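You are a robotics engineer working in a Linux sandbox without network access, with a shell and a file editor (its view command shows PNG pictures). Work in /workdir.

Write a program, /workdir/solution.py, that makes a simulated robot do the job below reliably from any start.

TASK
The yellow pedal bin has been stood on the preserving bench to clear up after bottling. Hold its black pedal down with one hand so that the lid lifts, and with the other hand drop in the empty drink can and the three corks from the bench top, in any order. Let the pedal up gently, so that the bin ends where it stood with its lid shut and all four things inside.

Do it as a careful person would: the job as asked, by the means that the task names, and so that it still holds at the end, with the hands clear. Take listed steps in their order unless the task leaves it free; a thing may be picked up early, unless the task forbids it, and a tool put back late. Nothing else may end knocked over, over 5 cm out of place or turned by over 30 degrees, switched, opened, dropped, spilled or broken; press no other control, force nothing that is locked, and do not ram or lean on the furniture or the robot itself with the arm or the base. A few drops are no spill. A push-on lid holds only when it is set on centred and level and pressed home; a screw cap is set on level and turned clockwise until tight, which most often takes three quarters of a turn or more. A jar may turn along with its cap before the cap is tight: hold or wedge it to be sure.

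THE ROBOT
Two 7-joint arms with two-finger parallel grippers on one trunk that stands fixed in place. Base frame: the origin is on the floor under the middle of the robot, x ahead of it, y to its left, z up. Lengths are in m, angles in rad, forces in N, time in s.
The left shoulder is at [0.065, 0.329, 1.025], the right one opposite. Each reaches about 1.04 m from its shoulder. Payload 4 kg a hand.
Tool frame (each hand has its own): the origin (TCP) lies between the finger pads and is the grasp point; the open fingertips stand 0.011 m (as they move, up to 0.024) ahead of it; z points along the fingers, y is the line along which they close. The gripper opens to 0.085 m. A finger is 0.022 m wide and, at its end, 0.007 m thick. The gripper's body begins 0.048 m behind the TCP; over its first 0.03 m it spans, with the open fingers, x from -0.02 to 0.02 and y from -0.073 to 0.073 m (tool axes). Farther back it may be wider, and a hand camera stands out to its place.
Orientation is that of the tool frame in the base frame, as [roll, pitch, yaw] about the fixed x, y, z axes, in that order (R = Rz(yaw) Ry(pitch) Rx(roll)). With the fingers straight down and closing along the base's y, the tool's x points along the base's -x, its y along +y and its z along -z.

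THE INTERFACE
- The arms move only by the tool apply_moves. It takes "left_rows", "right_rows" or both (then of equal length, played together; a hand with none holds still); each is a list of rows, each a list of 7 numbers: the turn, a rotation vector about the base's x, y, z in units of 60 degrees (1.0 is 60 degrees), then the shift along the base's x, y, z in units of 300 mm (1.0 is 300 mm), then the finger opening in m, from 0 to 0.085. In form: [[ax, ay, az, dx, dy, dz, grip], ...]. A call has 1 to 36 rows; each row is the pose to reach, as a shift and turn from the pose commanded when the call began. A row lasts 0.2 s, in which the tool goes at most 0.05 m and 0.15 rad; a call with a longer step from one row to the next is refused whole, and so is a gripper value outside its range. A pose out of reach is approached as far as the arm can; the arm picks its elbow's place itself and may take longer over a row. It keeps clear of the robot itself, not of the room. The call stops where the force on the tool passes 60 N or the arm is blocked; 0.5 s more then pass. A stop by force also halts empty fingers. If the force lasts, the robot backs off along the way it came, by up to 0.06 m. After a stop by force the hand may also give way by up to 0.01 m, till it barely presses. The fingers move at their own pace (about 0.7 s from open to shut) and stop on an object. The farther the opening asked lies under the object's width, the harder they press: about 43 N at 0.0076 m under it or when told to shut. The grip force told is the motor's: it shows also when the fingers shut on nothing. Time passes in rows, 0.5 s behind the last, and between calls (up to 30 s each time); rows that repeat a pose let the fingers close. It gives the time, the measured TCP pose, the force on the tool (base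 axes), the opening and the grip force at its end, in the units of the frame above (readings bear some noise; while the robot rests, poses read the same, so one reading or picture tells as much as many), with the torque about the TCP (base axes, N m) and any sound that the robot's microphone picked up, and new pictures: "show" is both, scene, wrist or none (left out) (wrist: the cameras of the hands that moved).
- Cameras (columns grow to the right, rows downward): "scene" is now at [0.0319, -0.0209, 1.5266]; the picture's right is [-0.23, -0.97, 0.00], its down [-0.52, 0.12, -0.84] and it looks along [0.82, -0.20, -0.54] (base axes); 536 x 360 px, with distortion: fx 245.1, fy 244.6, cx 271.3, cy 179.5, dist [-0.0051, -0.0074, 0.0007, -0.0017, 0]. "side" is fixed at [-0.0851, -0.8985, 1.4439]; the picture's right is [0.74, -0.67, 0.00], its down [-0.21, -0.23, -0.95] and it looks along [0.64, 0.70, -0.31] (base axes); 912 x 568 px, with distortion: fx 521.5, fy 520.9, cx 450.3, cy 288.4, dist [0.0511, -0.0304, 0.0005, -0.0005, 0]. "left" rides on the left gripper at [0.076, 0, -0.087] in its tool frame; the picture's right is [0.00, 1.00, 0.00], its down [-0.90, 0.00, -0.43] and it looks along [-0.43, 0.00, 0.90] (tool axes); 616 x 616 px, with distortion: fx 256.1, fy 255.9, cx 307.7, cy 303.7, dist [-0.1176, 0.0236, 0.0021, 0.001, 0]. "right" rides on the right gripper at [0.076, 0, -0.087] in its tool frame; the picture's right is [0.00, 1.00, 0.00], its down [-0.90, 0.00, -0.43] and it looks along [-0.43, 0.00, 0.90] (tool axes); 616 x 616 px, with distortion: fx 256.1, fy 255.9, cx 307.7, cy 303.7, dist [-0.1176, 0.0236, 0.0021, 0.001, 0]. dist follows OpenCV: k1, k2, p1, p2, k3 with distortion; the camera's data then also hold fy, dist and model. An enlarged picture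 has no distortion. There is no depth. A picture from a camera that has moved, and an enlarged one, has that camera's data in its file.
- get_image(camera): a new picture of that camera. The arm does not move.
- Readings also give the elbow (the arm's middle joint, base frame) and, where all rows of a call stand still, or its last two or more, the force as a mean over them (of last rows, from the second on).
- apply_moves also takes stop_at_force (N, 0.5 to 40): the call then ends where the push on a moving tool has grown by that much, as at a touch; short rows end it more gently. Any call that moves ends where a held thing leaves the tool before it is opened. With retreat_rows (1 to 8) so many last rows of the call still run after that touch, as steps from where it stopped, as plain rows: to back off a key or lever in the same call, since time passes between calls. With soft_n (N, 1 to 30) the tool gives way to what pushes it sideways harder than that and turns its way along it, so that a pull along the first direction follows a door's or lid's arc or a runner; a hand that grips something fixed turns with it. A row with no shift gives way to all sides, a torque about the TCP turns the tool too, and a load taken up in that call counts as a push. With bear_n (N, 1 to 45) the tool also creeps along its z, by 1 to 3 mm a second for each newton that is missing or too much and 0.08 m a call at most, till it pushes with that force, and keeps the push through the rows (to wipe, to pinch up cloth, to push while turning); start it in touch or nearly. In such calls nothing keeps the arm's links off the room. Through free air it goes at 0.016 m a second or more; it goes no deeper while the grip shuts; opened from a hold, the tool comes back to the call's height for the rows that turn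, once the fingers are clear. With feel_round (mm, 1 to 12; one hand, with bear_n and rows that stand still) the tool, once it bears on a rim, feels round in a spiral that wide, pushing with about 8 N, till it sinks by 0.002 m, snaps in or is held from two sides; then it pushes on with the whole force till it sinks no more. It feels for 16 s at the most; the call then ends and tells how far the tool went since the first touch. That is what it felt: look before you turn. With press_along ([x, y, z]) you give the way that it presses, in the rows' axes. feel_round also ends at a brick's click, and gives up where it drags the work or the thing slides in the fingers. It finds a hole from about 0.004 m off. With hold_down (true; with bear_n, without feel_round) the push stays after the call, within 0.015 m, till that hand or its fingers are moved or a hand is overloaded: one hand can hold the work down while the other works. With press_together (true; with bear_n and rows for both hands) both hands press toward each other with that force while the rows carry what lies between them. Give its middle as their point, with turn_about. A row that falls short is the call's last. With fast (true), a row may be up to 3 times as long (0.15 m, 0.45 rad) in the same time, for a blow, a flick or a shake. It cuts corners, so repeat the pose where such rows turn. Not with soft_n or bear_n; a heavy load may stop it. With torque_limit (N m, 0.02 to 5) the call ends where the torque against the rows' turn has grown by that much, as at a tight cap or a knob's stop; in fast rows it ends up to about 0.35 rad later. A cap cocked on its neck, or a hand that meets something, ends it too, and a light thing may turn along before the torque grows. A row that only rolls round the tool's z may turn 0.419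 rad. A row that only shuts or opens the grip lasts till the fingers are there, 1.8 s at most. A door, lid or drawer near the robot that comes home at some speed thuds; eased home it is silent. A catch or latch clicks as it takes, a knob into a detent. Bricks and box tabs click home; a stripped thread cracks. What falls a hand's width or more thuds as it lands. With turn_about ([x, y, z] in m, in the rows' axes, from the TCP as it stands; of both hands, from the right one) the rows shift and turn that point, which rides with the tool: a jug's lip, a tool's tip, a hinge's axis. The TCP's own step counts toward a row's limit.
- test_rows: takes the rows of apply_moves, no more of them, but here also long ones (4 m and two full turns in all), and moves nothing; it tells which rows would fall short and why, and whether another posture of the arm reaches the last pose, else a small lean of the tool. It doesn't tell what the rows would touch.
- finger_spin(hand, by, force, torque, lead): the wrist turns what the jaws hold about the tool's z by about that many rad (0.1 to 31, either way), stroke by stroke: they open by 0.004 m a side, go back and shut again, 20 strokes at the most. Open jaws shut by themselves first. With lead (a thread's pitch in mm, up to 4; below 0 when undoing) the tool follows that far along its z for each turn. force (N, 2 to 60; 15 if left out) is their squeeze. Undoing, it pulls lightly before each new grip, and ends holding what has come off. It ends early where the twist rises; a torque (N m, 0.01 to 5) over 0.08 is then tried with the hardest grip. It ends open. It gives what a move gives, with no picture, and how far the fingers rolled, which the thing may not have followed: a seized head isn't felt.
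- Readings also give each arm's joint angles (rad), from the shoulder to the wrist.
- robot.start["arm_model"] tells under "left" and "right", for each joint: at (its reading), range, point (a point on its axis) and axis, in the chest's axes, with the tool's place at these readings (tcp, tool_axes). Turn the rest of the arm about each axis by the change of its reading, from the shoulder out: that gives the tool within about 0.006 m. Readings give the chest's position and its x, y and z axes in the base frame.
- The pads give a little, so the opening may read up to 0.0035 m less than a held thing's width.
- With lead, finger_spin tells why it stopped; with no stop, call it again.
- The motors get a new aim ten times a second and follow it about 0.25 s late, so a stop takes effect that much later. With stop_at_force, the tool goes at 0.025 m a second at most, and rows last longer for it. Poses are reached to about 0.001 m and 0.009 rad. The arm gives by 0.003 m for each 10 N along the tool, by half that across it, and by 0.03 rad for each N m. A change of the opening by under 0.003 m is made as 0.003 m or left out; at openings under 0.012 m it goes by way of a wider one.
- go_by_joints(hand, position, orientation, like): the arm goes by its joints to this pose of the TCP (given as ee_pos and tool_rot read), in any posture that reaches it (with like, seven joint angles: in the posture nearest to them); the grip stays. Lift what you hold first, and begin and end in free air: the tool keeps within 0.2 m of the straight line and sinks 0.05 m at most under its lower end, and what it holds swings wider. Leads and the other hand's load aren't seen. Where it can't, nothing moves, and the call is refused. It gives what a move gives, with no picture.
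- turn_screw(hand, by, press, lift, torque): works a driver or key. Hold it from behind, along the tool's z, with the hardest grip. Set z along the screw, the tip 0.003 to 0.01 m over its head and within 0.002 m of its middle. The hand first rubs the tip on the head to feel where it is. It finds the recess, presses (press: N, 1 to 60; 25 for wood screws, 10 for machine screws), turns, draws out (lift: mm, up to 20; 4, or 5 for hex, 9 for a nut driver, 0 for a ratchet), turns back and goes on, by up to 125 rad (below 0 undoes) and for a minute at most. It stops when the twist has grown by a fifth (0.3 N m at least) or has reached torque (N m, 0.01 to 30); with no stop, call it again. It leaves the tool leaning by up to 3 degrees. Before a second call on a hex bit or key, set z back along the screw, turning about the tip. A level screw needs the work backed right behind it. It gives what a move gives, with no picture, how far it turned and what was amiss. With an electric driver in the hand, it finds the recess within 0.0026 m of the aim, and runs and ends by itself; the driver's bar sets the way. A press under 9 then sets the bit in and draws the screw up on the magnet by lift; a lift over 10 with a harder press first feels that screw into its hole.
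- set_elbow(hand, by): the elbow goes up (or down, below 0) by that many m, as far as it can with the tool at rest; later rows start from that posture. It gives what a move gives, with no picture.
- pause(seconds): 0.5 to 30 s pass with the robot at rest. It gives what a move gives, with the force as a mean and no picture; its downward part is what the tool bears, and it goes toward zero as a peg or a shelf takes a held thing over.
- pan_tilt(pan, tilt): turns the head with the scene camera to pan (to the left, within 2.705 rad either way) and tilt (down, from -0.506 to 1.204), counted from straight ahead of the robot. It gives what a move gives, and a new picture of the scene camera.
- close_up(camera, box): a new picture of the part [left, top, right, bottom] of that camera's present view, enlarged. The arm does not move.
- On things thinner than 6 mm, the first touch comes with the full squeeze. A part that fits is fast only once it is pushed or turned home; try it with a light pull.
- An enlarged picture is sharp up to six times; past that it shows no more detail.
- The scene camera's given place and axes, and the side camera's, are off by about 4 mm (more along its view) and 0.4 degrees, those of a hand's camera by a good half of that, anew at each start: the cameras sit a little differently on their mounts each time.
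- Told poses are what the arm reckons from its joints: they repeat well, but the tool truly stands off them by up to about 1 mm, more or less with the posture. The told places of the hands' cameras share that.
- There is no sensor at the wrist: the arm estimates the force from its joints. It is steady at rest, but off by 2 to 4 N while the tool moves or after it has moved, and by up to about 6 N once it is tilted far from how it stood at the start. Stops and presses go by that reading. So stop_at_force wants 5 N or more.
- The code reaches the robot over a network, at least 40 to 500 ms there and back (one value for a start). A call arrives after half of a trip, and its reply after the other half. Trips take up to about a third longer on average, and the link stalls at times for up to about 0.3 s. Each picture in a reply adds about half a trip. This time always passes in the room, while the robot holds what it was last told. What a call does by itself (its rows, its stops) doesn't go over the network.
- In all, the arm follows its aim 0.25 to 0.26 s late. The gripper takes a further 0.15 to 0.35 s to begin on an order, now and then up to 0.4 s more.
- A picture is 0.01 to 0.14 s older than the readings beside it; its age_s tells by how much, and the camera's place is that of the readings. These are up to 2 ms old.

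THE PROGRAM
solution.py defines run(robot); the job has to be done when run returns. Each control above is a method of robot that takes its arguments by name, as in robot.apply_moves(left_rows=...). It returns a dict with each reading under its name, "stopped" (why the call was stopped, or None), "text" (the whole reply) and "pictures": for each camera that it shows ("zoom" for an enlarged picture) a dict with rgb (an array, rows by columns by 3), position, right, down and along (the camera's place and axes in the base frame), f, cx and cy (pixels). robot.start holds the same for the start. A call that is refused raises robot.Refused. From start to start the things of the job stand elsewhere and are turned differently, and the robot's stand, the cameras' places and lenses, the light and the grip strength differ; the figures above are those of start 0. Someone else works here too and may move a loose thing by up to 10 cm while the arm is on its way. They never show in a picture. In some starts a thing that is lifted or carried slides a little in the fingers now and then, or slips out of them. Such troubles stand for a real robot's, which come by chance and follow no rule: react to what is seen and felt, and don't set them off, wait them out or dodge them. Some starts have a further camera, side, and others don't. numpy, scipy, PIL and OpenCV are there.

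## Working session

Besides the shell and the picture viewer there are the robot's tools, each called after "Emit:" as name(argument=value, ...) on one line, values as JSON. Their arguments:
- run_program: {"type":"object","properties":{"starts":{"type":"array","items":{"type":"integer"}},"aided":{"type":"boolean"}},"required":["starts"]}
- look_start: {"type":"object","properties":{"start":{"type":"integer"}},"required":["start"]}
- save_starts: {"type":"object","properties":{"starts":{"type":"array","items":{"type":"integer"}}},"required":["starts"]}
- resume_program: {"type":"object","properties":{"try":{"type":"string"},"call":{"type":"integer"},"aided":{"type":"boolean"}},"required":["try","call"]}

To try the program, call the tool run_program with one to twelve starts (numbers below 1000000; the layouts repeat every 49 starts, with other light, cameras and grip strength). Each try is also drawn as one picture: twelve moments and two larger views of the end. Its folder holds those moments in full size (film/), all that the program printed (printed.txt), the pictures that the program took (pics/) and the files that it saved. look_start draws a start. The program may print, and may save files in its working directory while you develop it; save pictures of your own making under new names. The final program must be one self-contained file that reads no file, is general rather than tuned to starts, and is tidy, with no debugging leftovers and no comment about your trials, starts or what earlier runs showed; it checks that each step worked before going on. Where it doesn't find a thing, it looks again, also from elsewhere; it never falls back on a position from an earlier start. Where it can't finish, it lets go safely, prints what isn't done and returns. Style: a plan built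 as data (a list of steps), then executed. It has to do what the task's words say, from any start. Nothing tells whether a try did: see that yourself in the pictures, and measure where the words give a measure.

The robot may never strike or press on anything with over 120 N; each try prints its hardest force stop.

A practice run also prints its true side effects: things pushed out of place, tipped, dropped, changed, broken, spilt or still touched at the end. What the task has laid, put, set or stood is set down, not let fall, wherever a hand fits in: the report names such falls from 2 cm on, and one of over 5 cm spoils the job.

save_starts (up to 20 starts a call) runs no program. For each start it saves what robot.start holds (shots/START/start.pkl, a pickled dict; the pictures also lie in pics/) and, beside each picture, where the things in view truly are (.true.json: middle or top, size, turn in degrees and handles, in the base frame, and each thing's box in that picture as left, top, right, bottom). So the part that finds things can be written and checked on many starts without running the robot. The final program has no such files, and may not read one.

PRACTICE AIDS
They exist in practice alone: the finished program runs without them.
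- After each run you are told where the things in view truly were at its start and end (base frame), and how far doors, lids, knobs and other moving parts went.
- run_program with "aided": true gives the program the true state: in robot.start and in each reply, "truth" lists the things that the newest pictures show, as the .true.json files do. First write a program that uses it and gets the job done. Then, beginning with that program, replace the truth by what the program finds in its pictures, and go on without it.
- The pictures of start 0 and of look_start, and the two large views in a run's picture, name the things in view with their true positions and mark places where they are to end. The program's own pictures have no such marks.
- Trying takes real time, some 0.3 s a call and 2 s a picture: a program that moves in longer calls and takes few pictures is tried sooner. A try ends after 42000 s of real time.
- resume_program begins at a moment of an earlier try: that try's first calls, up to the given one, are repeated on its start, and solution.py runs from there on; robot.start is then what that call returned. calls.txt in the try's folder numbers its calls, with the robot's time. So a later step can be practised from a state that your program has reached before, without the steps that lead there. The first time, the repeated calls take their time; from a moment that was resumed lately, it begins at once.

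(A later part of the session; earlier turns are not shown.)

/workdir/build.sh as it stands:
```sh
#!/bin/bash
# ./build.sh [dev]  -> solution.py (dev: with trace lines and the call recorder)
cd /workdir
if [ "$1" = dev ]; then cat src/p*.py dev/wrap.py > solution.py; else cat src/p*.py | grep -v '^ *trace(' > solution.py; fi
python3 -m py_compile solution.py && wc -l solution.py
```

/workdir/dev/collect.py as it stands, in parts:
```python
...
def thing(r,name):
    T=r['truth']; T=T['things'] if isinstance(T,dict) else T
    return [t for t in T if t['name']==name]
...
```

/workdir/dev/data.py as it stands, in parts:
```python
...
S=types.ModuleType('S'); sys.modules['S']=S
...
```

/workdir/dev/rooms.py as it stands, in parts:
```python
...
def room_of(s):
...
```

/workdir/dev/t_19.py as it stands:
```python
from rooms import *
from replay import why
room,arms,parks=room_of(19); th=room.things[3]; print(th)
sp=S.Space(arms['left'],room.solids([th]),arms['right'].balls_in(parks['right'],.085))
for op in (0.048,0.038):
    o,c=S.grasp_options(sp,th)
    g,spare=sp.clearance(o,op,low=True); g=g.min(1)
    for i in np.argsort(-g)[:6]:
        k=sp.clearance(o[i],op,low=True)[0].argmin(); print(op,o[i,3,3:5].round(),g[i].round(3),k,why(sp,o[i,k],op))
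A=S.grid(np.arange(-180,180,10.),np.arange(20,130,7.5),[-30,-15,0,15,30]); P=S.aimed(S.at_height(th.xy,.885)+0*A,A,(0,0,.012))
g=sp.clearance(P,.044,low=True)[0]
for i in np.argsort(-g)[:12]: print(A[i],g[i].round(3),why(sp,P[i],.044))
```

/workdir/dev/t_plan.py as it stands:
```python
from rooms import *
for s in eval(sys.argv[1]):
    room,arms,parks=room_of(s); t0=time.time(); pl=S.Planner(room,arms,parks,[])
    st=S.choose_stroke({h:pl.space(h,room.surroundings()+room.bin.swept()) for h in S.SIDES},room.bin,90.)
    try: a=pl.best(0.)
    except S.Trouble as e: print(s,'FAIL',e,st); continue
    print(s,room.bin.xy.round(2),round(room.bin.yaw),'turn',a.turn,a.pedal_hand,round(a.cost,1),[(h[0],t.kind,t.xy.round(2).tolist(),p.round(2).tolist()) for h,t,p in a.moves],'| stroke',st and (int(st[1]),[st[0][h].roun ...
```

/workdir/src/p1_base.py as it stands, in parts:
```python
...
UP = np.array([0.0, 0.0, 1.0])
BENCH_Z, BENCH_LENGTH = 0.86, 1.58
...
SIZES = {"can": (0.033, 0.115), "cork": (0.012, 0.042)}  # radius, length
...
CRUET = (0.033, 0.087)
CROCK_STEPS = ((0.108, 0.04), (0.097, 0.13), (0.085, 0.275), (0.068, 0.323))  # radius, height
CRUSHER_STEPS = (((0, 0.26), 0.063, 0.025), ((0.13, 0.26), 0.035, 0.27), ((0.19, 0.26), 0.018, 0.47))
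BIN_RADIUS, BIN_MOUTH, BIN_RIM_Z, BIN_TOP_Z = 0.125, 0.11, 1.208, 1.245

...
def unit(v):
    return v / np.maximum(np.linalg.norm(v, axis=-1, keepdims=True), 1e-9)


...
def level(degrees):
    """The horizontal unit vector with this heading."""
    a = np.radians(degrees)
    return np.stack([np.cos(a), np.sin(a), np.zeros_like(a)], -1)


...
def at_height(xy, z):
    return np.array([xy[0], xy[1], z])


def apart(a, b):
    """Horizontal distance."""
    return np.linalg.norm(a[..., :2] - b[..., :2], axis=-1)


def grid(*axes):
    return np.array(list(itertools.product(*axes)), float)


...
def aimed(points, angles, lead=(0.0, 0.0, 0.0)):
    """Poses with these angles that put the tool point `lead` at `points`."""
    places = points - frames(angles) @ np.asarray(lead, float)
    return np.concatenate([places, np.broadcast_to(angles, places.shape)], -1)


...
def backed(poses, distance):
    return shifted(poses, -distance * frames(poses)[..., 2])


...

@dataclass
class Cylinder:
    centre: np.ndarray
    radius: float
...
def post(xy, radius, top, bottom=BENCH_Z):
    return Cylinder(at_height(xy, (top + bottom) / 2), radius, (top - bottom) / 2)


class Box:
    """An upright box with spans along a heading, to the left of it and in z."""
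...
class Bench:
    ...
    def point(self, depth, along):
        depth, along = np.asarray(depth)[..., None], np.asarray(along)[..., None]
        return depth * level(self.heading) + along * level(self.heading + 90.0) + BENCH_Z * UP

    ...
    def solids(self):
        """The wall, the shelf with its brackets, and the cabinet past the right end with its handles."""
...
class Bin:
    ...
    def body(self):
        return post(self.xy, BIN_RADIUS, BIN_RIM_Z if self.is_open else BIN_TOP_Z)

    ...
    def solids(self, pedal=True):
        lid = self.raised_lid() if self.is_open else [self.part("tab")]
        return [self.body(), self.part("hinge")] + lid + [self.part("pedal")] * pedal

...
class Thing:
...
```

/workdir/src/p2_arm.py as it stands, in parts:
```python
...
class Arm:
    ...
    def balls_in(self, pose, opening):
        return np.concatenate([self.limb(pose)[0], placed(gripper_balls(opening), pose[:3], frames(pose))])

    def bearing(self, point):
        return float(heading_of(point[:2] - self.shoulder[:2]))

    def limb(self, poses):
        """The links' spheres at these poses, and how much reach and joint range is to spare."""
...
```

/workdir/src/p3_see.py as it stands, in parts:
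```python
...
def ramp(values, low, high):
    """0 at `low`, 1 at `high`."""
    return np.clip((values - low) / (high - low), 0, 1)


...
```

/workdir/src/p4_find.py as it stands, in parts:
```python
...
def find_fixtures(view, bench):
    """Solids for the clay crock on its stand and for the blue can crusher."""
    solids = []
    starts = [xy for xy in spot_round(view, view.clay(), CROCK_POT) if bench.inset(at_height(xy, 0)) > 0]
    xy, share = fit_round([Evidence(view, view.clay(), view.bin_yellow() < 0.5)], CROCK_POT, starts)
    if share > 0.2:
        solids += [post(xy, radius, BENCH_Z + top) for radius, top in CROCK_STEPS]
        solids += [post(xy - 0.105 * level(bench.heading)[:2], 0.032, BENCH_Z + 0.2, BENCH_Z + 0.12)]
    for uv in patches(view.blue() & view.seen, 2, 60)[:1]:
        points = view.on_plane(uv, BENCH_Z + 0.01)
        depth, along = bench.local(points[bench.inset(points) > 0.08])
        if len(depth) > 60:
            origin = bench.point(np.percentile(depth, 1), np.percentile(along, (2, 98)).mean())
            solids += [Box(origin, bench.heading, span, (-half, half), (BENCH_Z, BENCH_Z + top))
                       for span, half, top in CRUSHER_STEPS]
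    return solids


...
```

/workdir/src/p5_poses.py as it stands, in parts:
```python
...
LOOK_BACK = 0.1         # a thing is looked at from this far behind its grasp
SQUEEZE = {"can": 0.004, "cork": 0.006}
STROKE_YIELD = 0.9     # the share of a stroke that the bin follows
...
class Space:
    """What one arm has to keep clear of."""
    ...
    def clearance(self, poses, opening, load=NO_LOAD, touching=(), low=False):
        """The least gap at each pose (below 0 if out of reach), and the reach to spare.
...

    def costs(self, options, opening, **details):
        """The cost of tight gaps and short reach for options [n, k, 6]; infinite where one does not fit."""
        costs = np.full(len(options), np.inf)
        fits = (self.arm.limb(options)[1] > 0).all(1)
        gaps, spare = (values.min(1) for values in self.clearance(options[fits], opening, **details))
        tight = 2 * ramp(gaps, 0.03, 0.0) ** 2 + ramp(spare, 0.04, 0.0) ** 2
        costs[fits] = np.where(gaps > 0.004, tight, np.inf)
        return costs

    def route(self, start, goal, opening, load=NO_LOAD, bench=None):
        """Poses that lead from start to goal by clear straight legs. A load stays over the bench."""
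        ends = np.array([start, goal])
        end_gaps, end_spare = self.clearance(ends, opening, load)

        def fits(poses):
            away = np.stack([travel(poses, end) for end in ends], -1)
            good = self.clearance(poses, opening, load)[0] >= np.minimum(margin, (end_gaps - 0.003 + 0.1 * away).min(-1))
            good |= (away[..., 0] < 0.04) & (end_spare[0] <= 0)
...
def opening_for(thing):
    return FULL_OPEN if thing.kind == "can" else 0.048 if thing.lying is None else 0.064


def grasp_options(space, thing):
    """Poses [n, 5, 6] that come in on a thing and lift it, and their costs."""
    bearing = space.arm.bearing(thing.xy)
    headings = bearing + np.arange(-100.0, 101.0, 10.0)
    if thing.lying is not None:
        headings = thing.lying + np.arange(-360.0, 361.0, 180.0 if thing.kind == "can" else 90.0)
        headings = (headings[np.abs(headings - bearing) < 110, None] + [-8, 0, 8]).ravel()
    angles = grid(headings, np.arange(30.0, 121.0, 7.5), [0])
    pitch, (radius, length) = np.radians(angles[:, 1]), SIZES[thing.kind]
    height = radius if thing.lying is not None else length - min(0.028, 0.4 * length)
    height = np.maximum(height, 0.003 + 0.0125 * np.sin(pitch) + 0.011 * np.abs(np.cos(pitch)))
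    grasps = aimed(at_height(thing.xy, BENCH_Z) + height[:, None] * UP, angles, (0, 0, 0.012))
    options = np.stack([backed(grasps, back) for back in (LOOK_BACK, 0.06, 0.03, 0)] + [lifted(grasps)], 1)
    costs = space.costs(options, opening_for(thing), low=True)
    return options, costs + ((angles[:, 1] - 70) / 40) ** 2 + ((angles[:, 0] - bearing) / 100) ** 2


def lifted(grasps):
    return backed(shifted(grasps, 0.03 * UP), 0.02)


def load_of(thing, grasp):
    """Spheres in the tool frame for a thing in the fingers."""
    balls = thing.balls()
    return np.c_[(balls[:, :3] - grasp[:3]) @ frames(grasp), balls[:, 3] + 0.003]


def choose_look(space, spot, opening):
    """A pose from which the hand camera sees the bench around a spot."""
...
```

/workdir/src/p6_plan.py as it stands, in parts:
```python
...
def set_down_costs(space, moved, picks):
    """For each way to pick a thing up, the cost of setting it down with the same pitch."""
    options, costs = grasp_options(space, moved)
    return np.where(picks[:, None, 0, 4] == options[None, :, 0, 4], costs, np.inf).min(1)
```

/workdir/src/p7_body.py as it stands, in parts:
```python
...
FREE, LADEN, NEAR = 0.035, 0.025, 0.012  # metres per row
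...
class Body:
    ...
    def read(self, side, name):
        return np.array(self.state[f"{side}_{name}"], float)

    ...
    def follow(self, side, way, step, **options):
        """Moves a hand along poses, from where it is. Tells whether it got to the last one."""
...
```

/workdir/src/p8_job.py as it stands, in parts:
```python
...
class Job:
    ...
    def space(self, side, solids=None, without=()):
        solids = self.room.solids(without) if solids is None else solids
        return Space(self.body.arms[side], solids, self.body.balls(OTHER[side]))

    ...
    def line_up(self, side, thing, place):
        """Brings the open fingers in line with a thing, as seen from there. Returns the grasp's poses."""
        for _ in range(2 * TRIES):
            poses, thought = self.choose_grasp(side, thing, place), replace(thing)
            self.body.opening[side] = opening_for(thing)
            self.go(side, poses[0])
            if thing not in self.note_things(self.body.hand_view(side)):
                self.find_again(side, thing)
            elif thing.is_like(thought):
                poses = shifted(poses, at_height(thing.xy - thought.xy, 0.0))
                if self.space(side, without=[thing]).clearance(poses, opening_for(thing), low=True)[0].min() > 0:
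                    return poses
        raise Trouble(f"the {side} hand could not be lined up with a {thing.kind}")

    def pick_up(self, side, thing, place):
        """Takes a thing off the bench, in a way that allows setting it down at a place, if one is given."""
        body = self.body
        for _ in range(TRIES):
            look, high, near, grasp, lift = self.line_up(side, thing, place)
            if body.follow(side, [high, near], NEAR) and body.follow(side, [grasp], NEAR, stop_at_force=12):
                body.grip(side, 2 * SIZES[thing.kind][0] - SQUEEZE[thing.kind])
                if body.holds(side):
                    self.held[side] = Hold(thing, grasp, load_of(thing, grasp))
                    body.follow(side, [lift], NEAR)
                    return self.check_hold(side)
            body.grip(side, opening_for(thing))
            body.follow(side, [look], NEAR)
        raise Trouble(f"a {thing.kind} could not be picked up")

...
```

View /workdir/view/a.png

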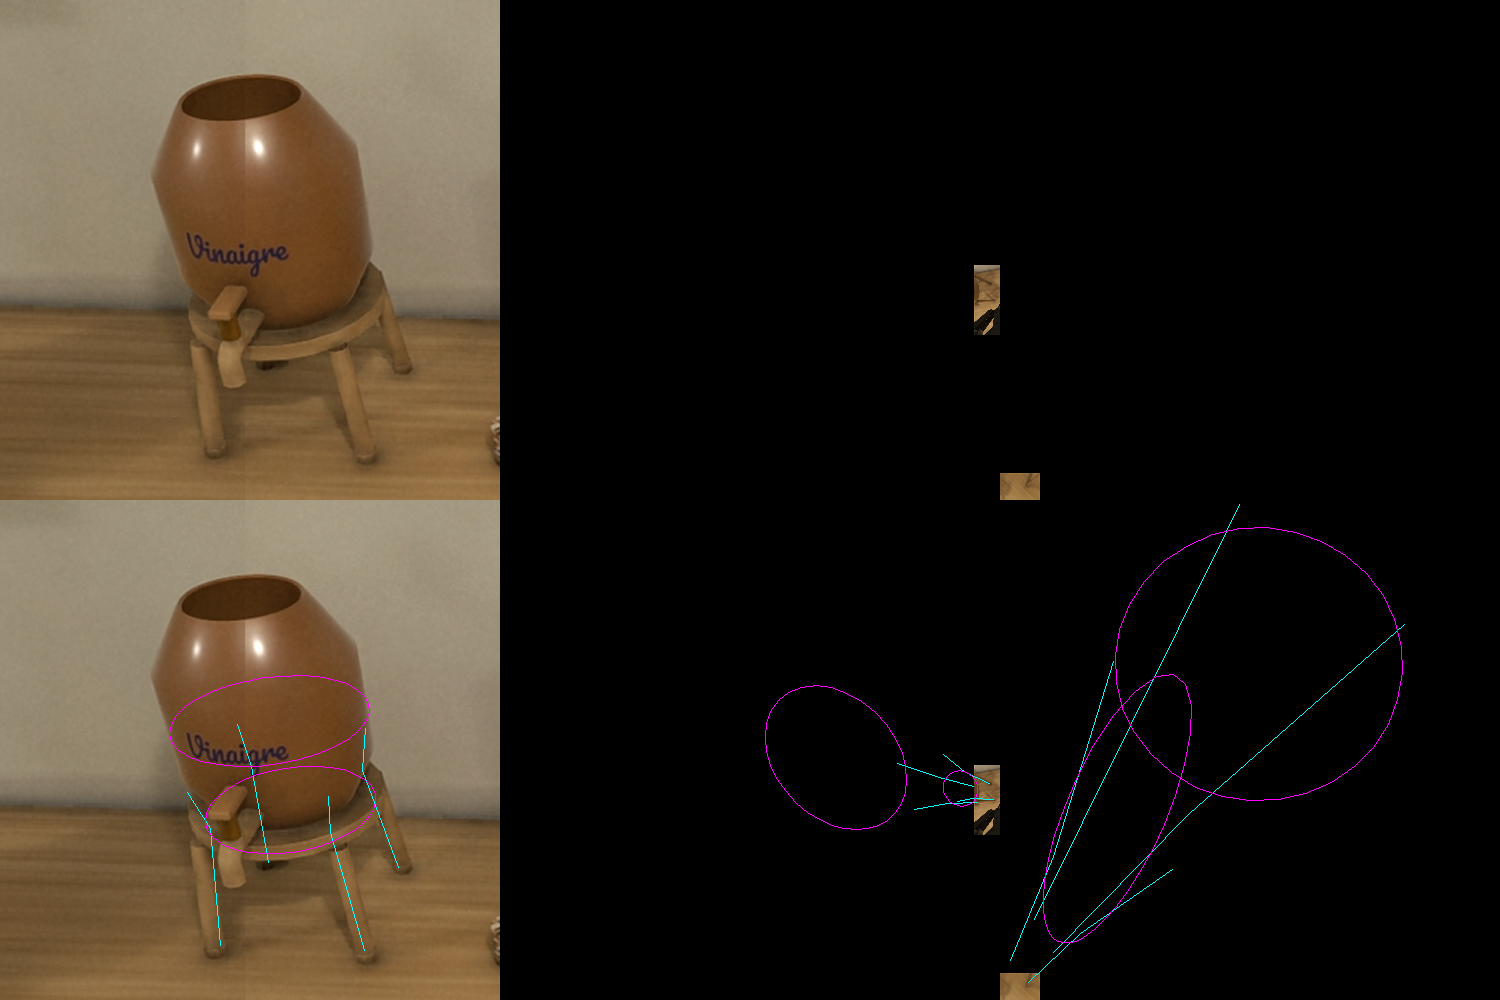

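```bash
cd /workdir; python3 - <<'EOF'
p='src/p1_base.py'; s=open(p).read()
s=s.replace('''CROCK_STEPS = ((0.108, 0.04), (0.097, 0.13), (0.085, 0.275), (0.068, 0.323))  # radius, height
CRUSHER_STEPS = (((0, 0.26), 0.063, 0.025), ((0.13, 0.26), 0.035, 0.27), ((0.19, 0.26), 0.018, 0.47))
''','')
s=s.replace('''@dataclass
class Bin:
''','''def crock_solids(xy, heading):
    """The vinegar crock with its tap, on a round seat with four splayed legs."""
    steps = ((0.091, 0.095, 0.125), (0.085, 0.125, 0.275), (0.068, 0.275, 0.323))
    tap = post(xy - 0.105 * level(heading)[:2], 0.032, BENCH_Z + 0.2, BENCH_Z + 0.11)
    legs = [Cylinder(at_height(xy, BENCH_Z + 0.05) + 0.092 * out, 0.011, 0.052, unit(UP - 0.2 * out))
            for out in level(heading + np.arange(45.0, 360.0, 90.0))]
    return [post(xy, radius, BENCH_Z + top, BENCH_Z + bottom) for radius, bottom, top in steps] + [tap] + legs


def crusher_solids(front, heading):
    """The can crusher with its raised lever, from the middle of its plate's front edge."""
    steps = (((0, 0.26), 0.063, 0.025), ((0.13, 0.26), 0.035, 0.27), ((0.19, 0.26), 0.018, 0.47))
    return [Box(front, heading, span, (-half, half), (BENCH_Z, BENCH_Z + top)) for span, half, top in steps]


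@dataclass
class Bin:
''')
open(p,'w').write(s)
p='src/p4_find.py'; s=open(p).read()
s=s.replace('''        solids += [post(xy, radius, BENCH_Z + top) for radius, top in CROCK_STEPS]
        solids += [post(xy - 0.105 * level(bench.heading)[:2], 0.032, BENCH_Z + 0.2, BENCH_Z + 0.12)]
''','''        solids += crock_solids(xy, bench.heading)
''')
s=s.replace('''            origin = bench.point(np.percentile(depth, 1), np.percentile(along, (2, 98)).mean())
            solids += [Box(origin, bench.heading, span, (-half, half), (BENCH_Z, BENCH_Z + top))
                       for span, half, top in CRUSHER_STEPS]
''','''            front = bench.point(np.percentile(depth, 1), np.percentile(along, (2, 98)).mean())
            solids += crusher_solids(front, bench.heading)
''')
open(p,'w').write(s)
p='dev/rooms.py'; s=open(p).read()
import re
s=re.sub(r"    xy=P\(.888.*\n.*CRUSHER_STEPS\]\n","    fx=S.crock_solids(P(.886,.381),hd)+S.crusher_solids(P(.712,-.42),hd)\n",s)
open(p,'w').write(s)
EOF
cd dev; python3 t_19.py
```

```text
Thing(kind='cork', xy=array([0.853, 0.265]), lying=None)
0.048 [15. 38.] -0.008 3 ('spare 0.022', [(-0.008, 'hand', 16, 'Cylinder', [0.82, 0.32, 0.91]), (0.028, 'hand', 17, 'Cylinder', [0.89, 0.38, 0.97]), (0.028, 'hand', 26, 'Cylinder', [0.89, 0.38, 1.06])])
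0.048 [15. 45.] -0.01 3 ('spare 0.057', [(-0.01, 'hand', 16, 'Cylinder', [0.82, 0.32, 0.91]), (0.016, 'hand', 26, 'Cylinder', [0.89, 0.38, 1.06]), (0.02, 'hand', 17, 'Cylinder', [0.89, 0.38, 0.97])])
0.048 [15. 52.] -0.012 3 ('spare 0.092', [(-0.012, 'hand', 16, 'Cylinder', [0.82, 0.32, 0.91]), (0.006, 'hand', 26, 'Cylinder', [0.89, 0.38, 1.06]), (0.012, 'hand', 17, 'Cylinder', [0.89, 0.38, 0.97])])
0.048 [25. 68.] -0.014 3 ('spare 0.014', [(-0.014, 'hand', 26, 'Cylinder', [0.89, 0.38, 1.06]), (-0.009, 'hand', 16, 'Cylinder', [0.82, 0.32, 0.91]), (0.004, 'hand', 26, 'Cylinder', [0.89, 0.38, 0.97])])
0.048 [15. 60.] -0.014 3 ('spare 0.062', [(-0.014, 'hand', 16, 'Cylinder', [0.82, 0.32, 0.91]), (-0.003, 'hand', 26, 'Cylinder', [0.89, 0.38, 1.06]), (0.004, 'hand', 17, 'Cylinder', [0.89, 0.38, 0.97])])
0.048 [15. 68.] -0.015 3 ('spare 0.024', [(-0.015, 'hand', 16, 'Cylinder', [0.82, 0.32, 0.91]), (-0.009, 'hand', 26, 'Cylinder', [0.89, 0.38, 1.06]), (-0.004, 'hand', 18, 'Cylinder', [0.89, 0.38, 0.97])])
0.038 [15. 38.] -0.006 3 ('spare 0.022', [(-0.006, 'hand', 16, 'Cylinder', [0.82, 0.32, 0.91]), (0.028, 'hand', 26, 'Cylinder', [0.89, 0.38, 1.06]), (0.029, 'hand', 17, 'Cylinder', [0.89, 0.38, 0.97])])
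0.038 [15. 45.] -0.007 3 ('spare 0.057', [(-0.007, 'hand', 16, 'Cylinder', [0.82, 0.32, 0.91]), (0.016, 'hand', 26, 'Cylinder', [0.89, 0.38, 1.06]), (0.021, 'hand', 17, 'Cylinder', [0.89, 0.38, 0.97])])
0.038 [15. 52.] -0.009 3 ('spare 0.092', [(-0.009, 'hand', 16, 'Cylinder', [0.82, 0.32, 0.91]), (0.006, 'hand', 26, 'Cylinder', [0.89, 0.38, 1.06]), (0.013, 'hand', 17, 'Cylinder', [0.89, 0.38, 0.97])])
0.038 [15. 60.] -0.01 3 ('spare 0.062', [(-0.01, 'hand', 16, 'Cylinder', [0.82, 0.32, 0.91]), (-0.003, 'hand', 26, 'Cylinder', [0.89, 0.38, 1.06]), (0.005, 'hand', 18, 'Cylinder', [0.89, 0.38, 0.97])])
0.038 [15. 68.] -0.012 3 ('spare 0.024', [(-0.012, 'hand', 17, 'Cylinder', [0.82, 0.32, 0.91]), (-0.009, 'hand', 26, 'Cylinder', [0.89, 0.38, 1.06]), (-0.004, 'hand', 18, 'Cylinder', [0.89, 0.38, 0.97])])
0.038 [25. 68.] -0.014 3 ('spare 0.014', [(-0.014, 'hand', 26, 'Cylinder', [0.89, 0.38, 1.06]), (-0.006, 'hand', 16, 'Cylinder', [0.82, 0.32, 0.91]), (0.004, 'hand', 26, 'Cylinder', [0.89, 0.38, 0.97])])
[-160.   117.5  -30. ] 0.006 ('spare 0.008', [(0.006, 'hand', 9, 'Cylinder', [0.82, 0.32, 0.91]), (0.023, 'link', 7, 'Box', [0.7, 0.11, 1.2]), (0.025, 'hand', 22, 'Cylinder', [0.89, 0.38, 0.97])])
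[-160.  110.  -30.] 0.004 ('spare 0.007', [(0.004, 'hand', 9, 'Cylinder', [0.82, 0.32, 0.91]), (0.015, 'hand', 22, 'Cylinder', [0.89, 0.38, 0.97]), (0.02, 'hand', 22, 'Cylinder', [0.89, 0.38, 1.06])])
[ 20.  35. -15.] 0.001 ('spare 0.019', [(0.002, 'hand', 15, 'Cylinder', [0.82, 0.32, 0.91]), (0.016, 'link', 7, 'Cylinder', [0.7, -0.01, 1.05]), (0.023, 'hand', 26, 'Cylinder', [0.89, 0.38, 1.06])])
[ 20.  35. -30.] 0.001 ('spare 0.019', [(0.006, 'hand', 15, 'Cylinder', [0.82, 0.32, 0.91]), (0.016, 'hand', 26, 'Cylinder', [0.89, 0.38, 0.97]), (0.016, 'link', 7, 'Cylinder', [0.7, -0.01, 1.05])])
[ 20.   42.5 -15. ] -0.001 ('spare 0.053', [(0.001, 'hand', 16, 'Cylinder', [0.82, 0.32, 0.91]), (0.009, 'hand', 26, 'Cylinder', [0.89, 0.38, 1.06]), (0.014, 'link', 7, 'Cylinder', [0.7, -0.01, 1.05])])
[ 20.   42.5 -30. ] -0.001 ('spare 0.053', [(0.003, 'hand', 26, 'Cylinder', [0.89, 0.38, 1.06]), (0.006, 'hand', 15, 'Cylinder', [0.82, 0.32, 0.91]), (0.007, 'hand', 26, 'Cylinder', [0.89, 0.38, 0.97])])
[ 10.  35. -30.] -0.002 ('spare 0.002', [(-0.002, 'hand', 16, 'Cylinder', [0.82, 0.32, 0.91]), (0.007, 'hand', 26, 'Cylinder', [0.89, 0.38, 0.97]), (0.007, 'hand', 26, 'Cylinder', [0.89, 0.38, 1.06])])
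[20. 35.  0.] -0.002 ('spare 0.019', [(-0.002, 'hand', 16, 'Cylinder', [0.82, 0.32, 0.91]), (0.016, 'link', 7, 'Cylinder', [0.7, -0.01, 1.05]), (0.034, 'hand', 26, 'Cylinder', [0.89, 0.38, 1.06])])
[20. 35. 30.] -0.003 ('spare 0.019', [(-0.003, 'hand', 16, 'Cylinder', [0.82, 0.32, 0.91]), (0.015, 'hand', 17, 'Cylinder', [0.89, 0.38, 0.97]), (0.016, 'link', 7, 'Cylinder', [0.7, -0.01, 1.05])])
[-170.   117.5  -30. ] -0.003 ('spare 0.006', [(-0.003, 'hand', 9, 'Cylinder', [0.82, 0.32, 0.91]), (0.018, 'hand', 22, 'Cylinder', [0.89, 0.38, 0.97]), (0.024, 'hand', 22, 'Cylinder', [0.89, 0.38, 1.06])])
[ 20.  50. -15.] -0.004 ('spare 0.086', [(-0.004, 'hand', 26, 'Cylinder', [0.89, 0.38, 1.06]), (0.0, 'hand', 16, 'Cylinder', [0.82, 0.32, 0.91]), (0.009, 'hand', 26, 'Cylinder', [0.89, 0.38, 0.97])])
[20.  42.5  0. ] -0.004 ('spare 0.053', [(-0.004, 'hand', 16, 'Cylinder', [0.82, 0.32, 0.91]), (0.014, 'link', 7, 'Cylinder', [0.7, -0.01, 1.05]), (0.022, 'hand', 26, 'Cylinder', [0.89, 0.38, 1.06])])
```

```bash
cd /workdir; python3 - <<'EOF'
p='src/p5_poses.py'; s=open(p).read()
old=s[s.index("    def costs(self, options"):s.index("    def route(")]
new='''    def costs(self, options, opening, least=0.004, **details):
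        """The cost of tight gaps and short reach for options [n, k, 6]; infinite where one does not fit."""
        costs = np.full(len(options), np.inf)
        fits = (self.arm.limb(options)[1] > 0).all(1)
        gaps, spare = (values.min(1) for values in self.clearance(options[fits], opening, **details))
        tight = 2 * ramp(gaps, 0.03, 0.0) ** 2 + ramp(spare, 0.04, 0.0) ** 2 + 500 * np.maximum(0.004 - gaps, 0)
        costs[fits] = np.where(gaps > least, tight, np.inf)
        return costs

'''
s=s.replace(old,new)
old=s[s.index("def grasp_options("):s.index("def lifted(")]
new='''def grasp_options(space, thing):
    """Poses [n, 5, 6] that come in on a thing and lift it, and their costs."""
    bearing, (radius, length) = space.arm.bearing(thing.xy), SIZES[thing.kind]

    def weigh(angles, aside, least):
        pitch = np.radians(angles[:, 1])
        height = radius if thing.lying is not None else length - min(0.028, 0.4 * length)
        height = np.maximum(height, 0.0035 + 0.0125 * np.sin(pitch) + 0.011 * np.abs(np.cos(pitch)))
        grasps = aimed(at_height(thing.xy, BENCH_Z) + height[:, None] * UP, angles, (0, aside, 0.012))
        options = np.stack([backed(grasps, back) for back in (LOOK_BACK, 0.06, 0.03, 0)] + [lifted(grasps)], 1)
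        awkward = ((angles[:, 1] - 70) / 40) ** 2 + ((angles[:, 0] - bearing) / 100) ** 2
        return options, space.costs(options, opening_for(thing), least, low=True) + awkward

    headings = bearing + np.arange(-100.0, 101.0, 10.0)
    if thing.lying is not None:
        headings = thing.lying + np.arange(-360.0, 361.0, 180.0 if thing.kind == "can" else 90.0)
        headings = (headings[np.abs(headings - bearing) < 110, None] + [-8, 0, 8]).ravel()
    angles = grid(headings, np.arange(30.0, 91.0, 7.5), [0])
    options, costs = weigh(angles, 0.0, -0.015)
    if costs.min() < 3.5 or np.isinf(costs).all():
        return options, np.where(costs < 5.0, costs, np.inf)
    # In a tight place, the angles are refined and the fingers go in off centre.
    angles = (angles[np.argsort(costs)[:6], None] + grid((-6, -3, 0, 3, 6), (-3.75, 0), [0])).reshape(-1, 3)
    options, costs = zip(*(weigh(angles, aside, TIGHT) for aside in (-0.005, 0.0, 0.005)))
    return np.concatenate(options), np.concatenate(costs)


'''
s=s.replace(old,new)
s=s.replace('SQUEEZE = {','TIGHT = -0.004          # how far the generous hand model may overlap where nothing else fits\nSQUEEZE = {',1)
open(p,'w').write(s)
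p='src/p8_job.py'; s=open(p).read()
s=s.replace('''                if self.space(side, without=[thing]).clearance(poses, opening_for(thing), low=True)[0].min() > 0:
                    return poses
''','''                gaps = self.space(side, without=[thing]).clearance(poses, opening_for(thing), low=True)[0]
                if gaps.min() > 0 or gaps.min() > TIGHT and apart(thing.xy, thought.xy) < 0.003:
                    return poses
''')
s=s.replace('''            if body.follow(side, [high, near], NEAR) and body.follow(side, [grasp], NEAR, stop_at_force=12):''',
'''            if body.follow(side, [high], NEAR) and body.follow(side, [grasp], NEAR, stop_at_force=12):''').replace("look, high, near, grasp, lift = self.line_up","look, high, _, grasp, lift = self.line_up")
open(p,'w').write(s)
p='src/p6_plan.py'; s=open(p).read()
s=s.replace("np.where(picks[:, None, 0, 4] == options[None, :, 0, 4], costs, np.inf).min(1)","np.where(np.abs(picks[:, None, 0, 4] - options[None, :, 0, 4]) < 4, costs, np.inf).min(1)")
open(p,'w').write(s)
EOF
cd dev; python3 - <<'EOF'
from rooms import *
from replay import why
room,arms,parks=room_of(19); th=room.things[3]
for d in [(0,0),(0,.005),(0,.01),(.008,0),(-.008,0),(-.008,.008)]:
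    t=S.Thing('cork',th.xy+d); sp=S.Space(arms['left'],room.solids([th]),arms['right'].balls_in(parks['right'],.085))
    o,c=S.grasp_options(sp,t); i=c.argmin(); print(d,len(o),c[i],o[i,3],sp.clearance(o[i],.048,low=True)[0])
EOF
python3 t_plan.py "[19,17,48,2,21]"
```

```text
(0, 0) 180 5.936743339314698 [ 0.846  0.257  0.893 18.314 37.5    0.   ] [ 0.026  0.013  0.006 -0.002  0.005]
(0, 0.005) 180 inf [ 0.844  0.263  0.892  9.673 33.75   0.   ] [-1.    -1.    -1.    -1.     0.006]
(0, 0.01) 180 inf [ 0.844  0.268  0.892 10.032 33.75   0.   ] [-1.    -1.    -1.    -1.     0.002]
(0.008, 0) 180 inf [ 0.855  0.259  0.895  9.361 56.25   0.   ] [ 0.024  0.014 -0.004 -0.013 -0.003]
(-0.008, 0) 180 3.213778589313514 [ 0.838  0.257  0.893 18.267 37.5    0.   ] [0.027 0.018 0.011 0.003 0.009]
(-0.008, 0.008) 180 6.254295816241146 [ 0.838  0.265  0.893 21.847 37.5    0.   ] [ 0.018  0.007  0.001 -0.003 -0.001]
19 [ 0.7  -0.01] -88 turn 0.0 right 8.7 [] | stroke  12
17 [ 0.7  -0.09] 77 turn 0.0 left 7.1 [('l', 'cork', [0.74, 0.25], [0.52, -0.33])] | stroke  5
48 [ 0.85 -0.05] -99 turn 0.0 right 3.9 [('r', 'can', [0.58, -0.52], [0.56, -0.21])] | stroke  2
2 [ 0.82 -0.11] -165 turn 0.0 right 3.8 [('r', 'can', [0.5, -0.31], [0.52, -0.03])] | stroke  7
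21 [ 0.88 -0.03] -167 turn 0.0 right 7.2 [('l', 'cork', [0.66, -0.13], [0.57, -0.03]), ('r', 'can', [0.54, -0.4], [0.57, 0.33])] | stroke  7
```

```bash
cd /workdir; sed -i 's/^TIGHT = -0.004 /TIGHT = -0.01  /; s/weigh(angles, 0.0, -0.015)/weigh(angles, 0.0, 2.5 * TIGHT)/' src/p5_poses.py; cd dev; python3 - <<'EOF'
from rooms import *
from replay import why
room,arms,parks=room_of(19); th=room.things[3]
for d in [(0,0),(0,.005),(0,.01),(.008,0),(-.008,0),(-.008,.008),(.005,.005)]:
    t=S.Thing('cork',th.xy+d); sp=S.Space(arms['left'],room.solids([th]),arms['right'].balls_in(parks['right'],.085))
    o,c=S.grasp_options(sp,t); i=c.argmin(); print(d,len(o),c[i],o[i,3],sp.clearance(o[i],.048,low=True)[0])
EOF
cd ..; ./build.sh dev
```

```text
(0, 0) 180 5.936743339314698 [ 0.846  0.257  0.893 18.314 37.5    0.   ] [ 0.026  0.013  0.006 -0.002  0.005]
(0, 0.005) 180 7.36330086160453 [ 0.844  0.266  0.893 21.673 37.5    0.   ] [ 0.016  0.005 -0.    -0.005 -0.002]
(0, 0.01) 180 7.92015392471543 [ 0.846  0.267  0.892 22.032 33.75   0.   ] [ 0.02   0.007 -0.    -0.005 -0.002]
(0.008, 0) 180 7.358986193151526 [ 0.854  0.257  0.893 18.361 37.5    0.   ] [ 0.02   0.008  0.002 -0.005  0.001]
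(-0.008, 0) 180 3.213778589313514 [ 0.838  0.257  0.893 18.267 37.5    0.   ] [0.027 0.018 0.011 0.003 0.009]
(-0.008, 0.008) 180 6.254295816241146 [ 0.838  0.265  0.893 21.847 37.5    0.   ] [ 0.018  0.007  0.001 -0.003 -0.001]
(0.005, 0.005) 180 9.04990876508502 [ 0.849  0.266  0.892 21.7   33.75   0.   ] [ 0.019  0.006 -0.001 -0.008 -0.002]
1768 solution.py
```

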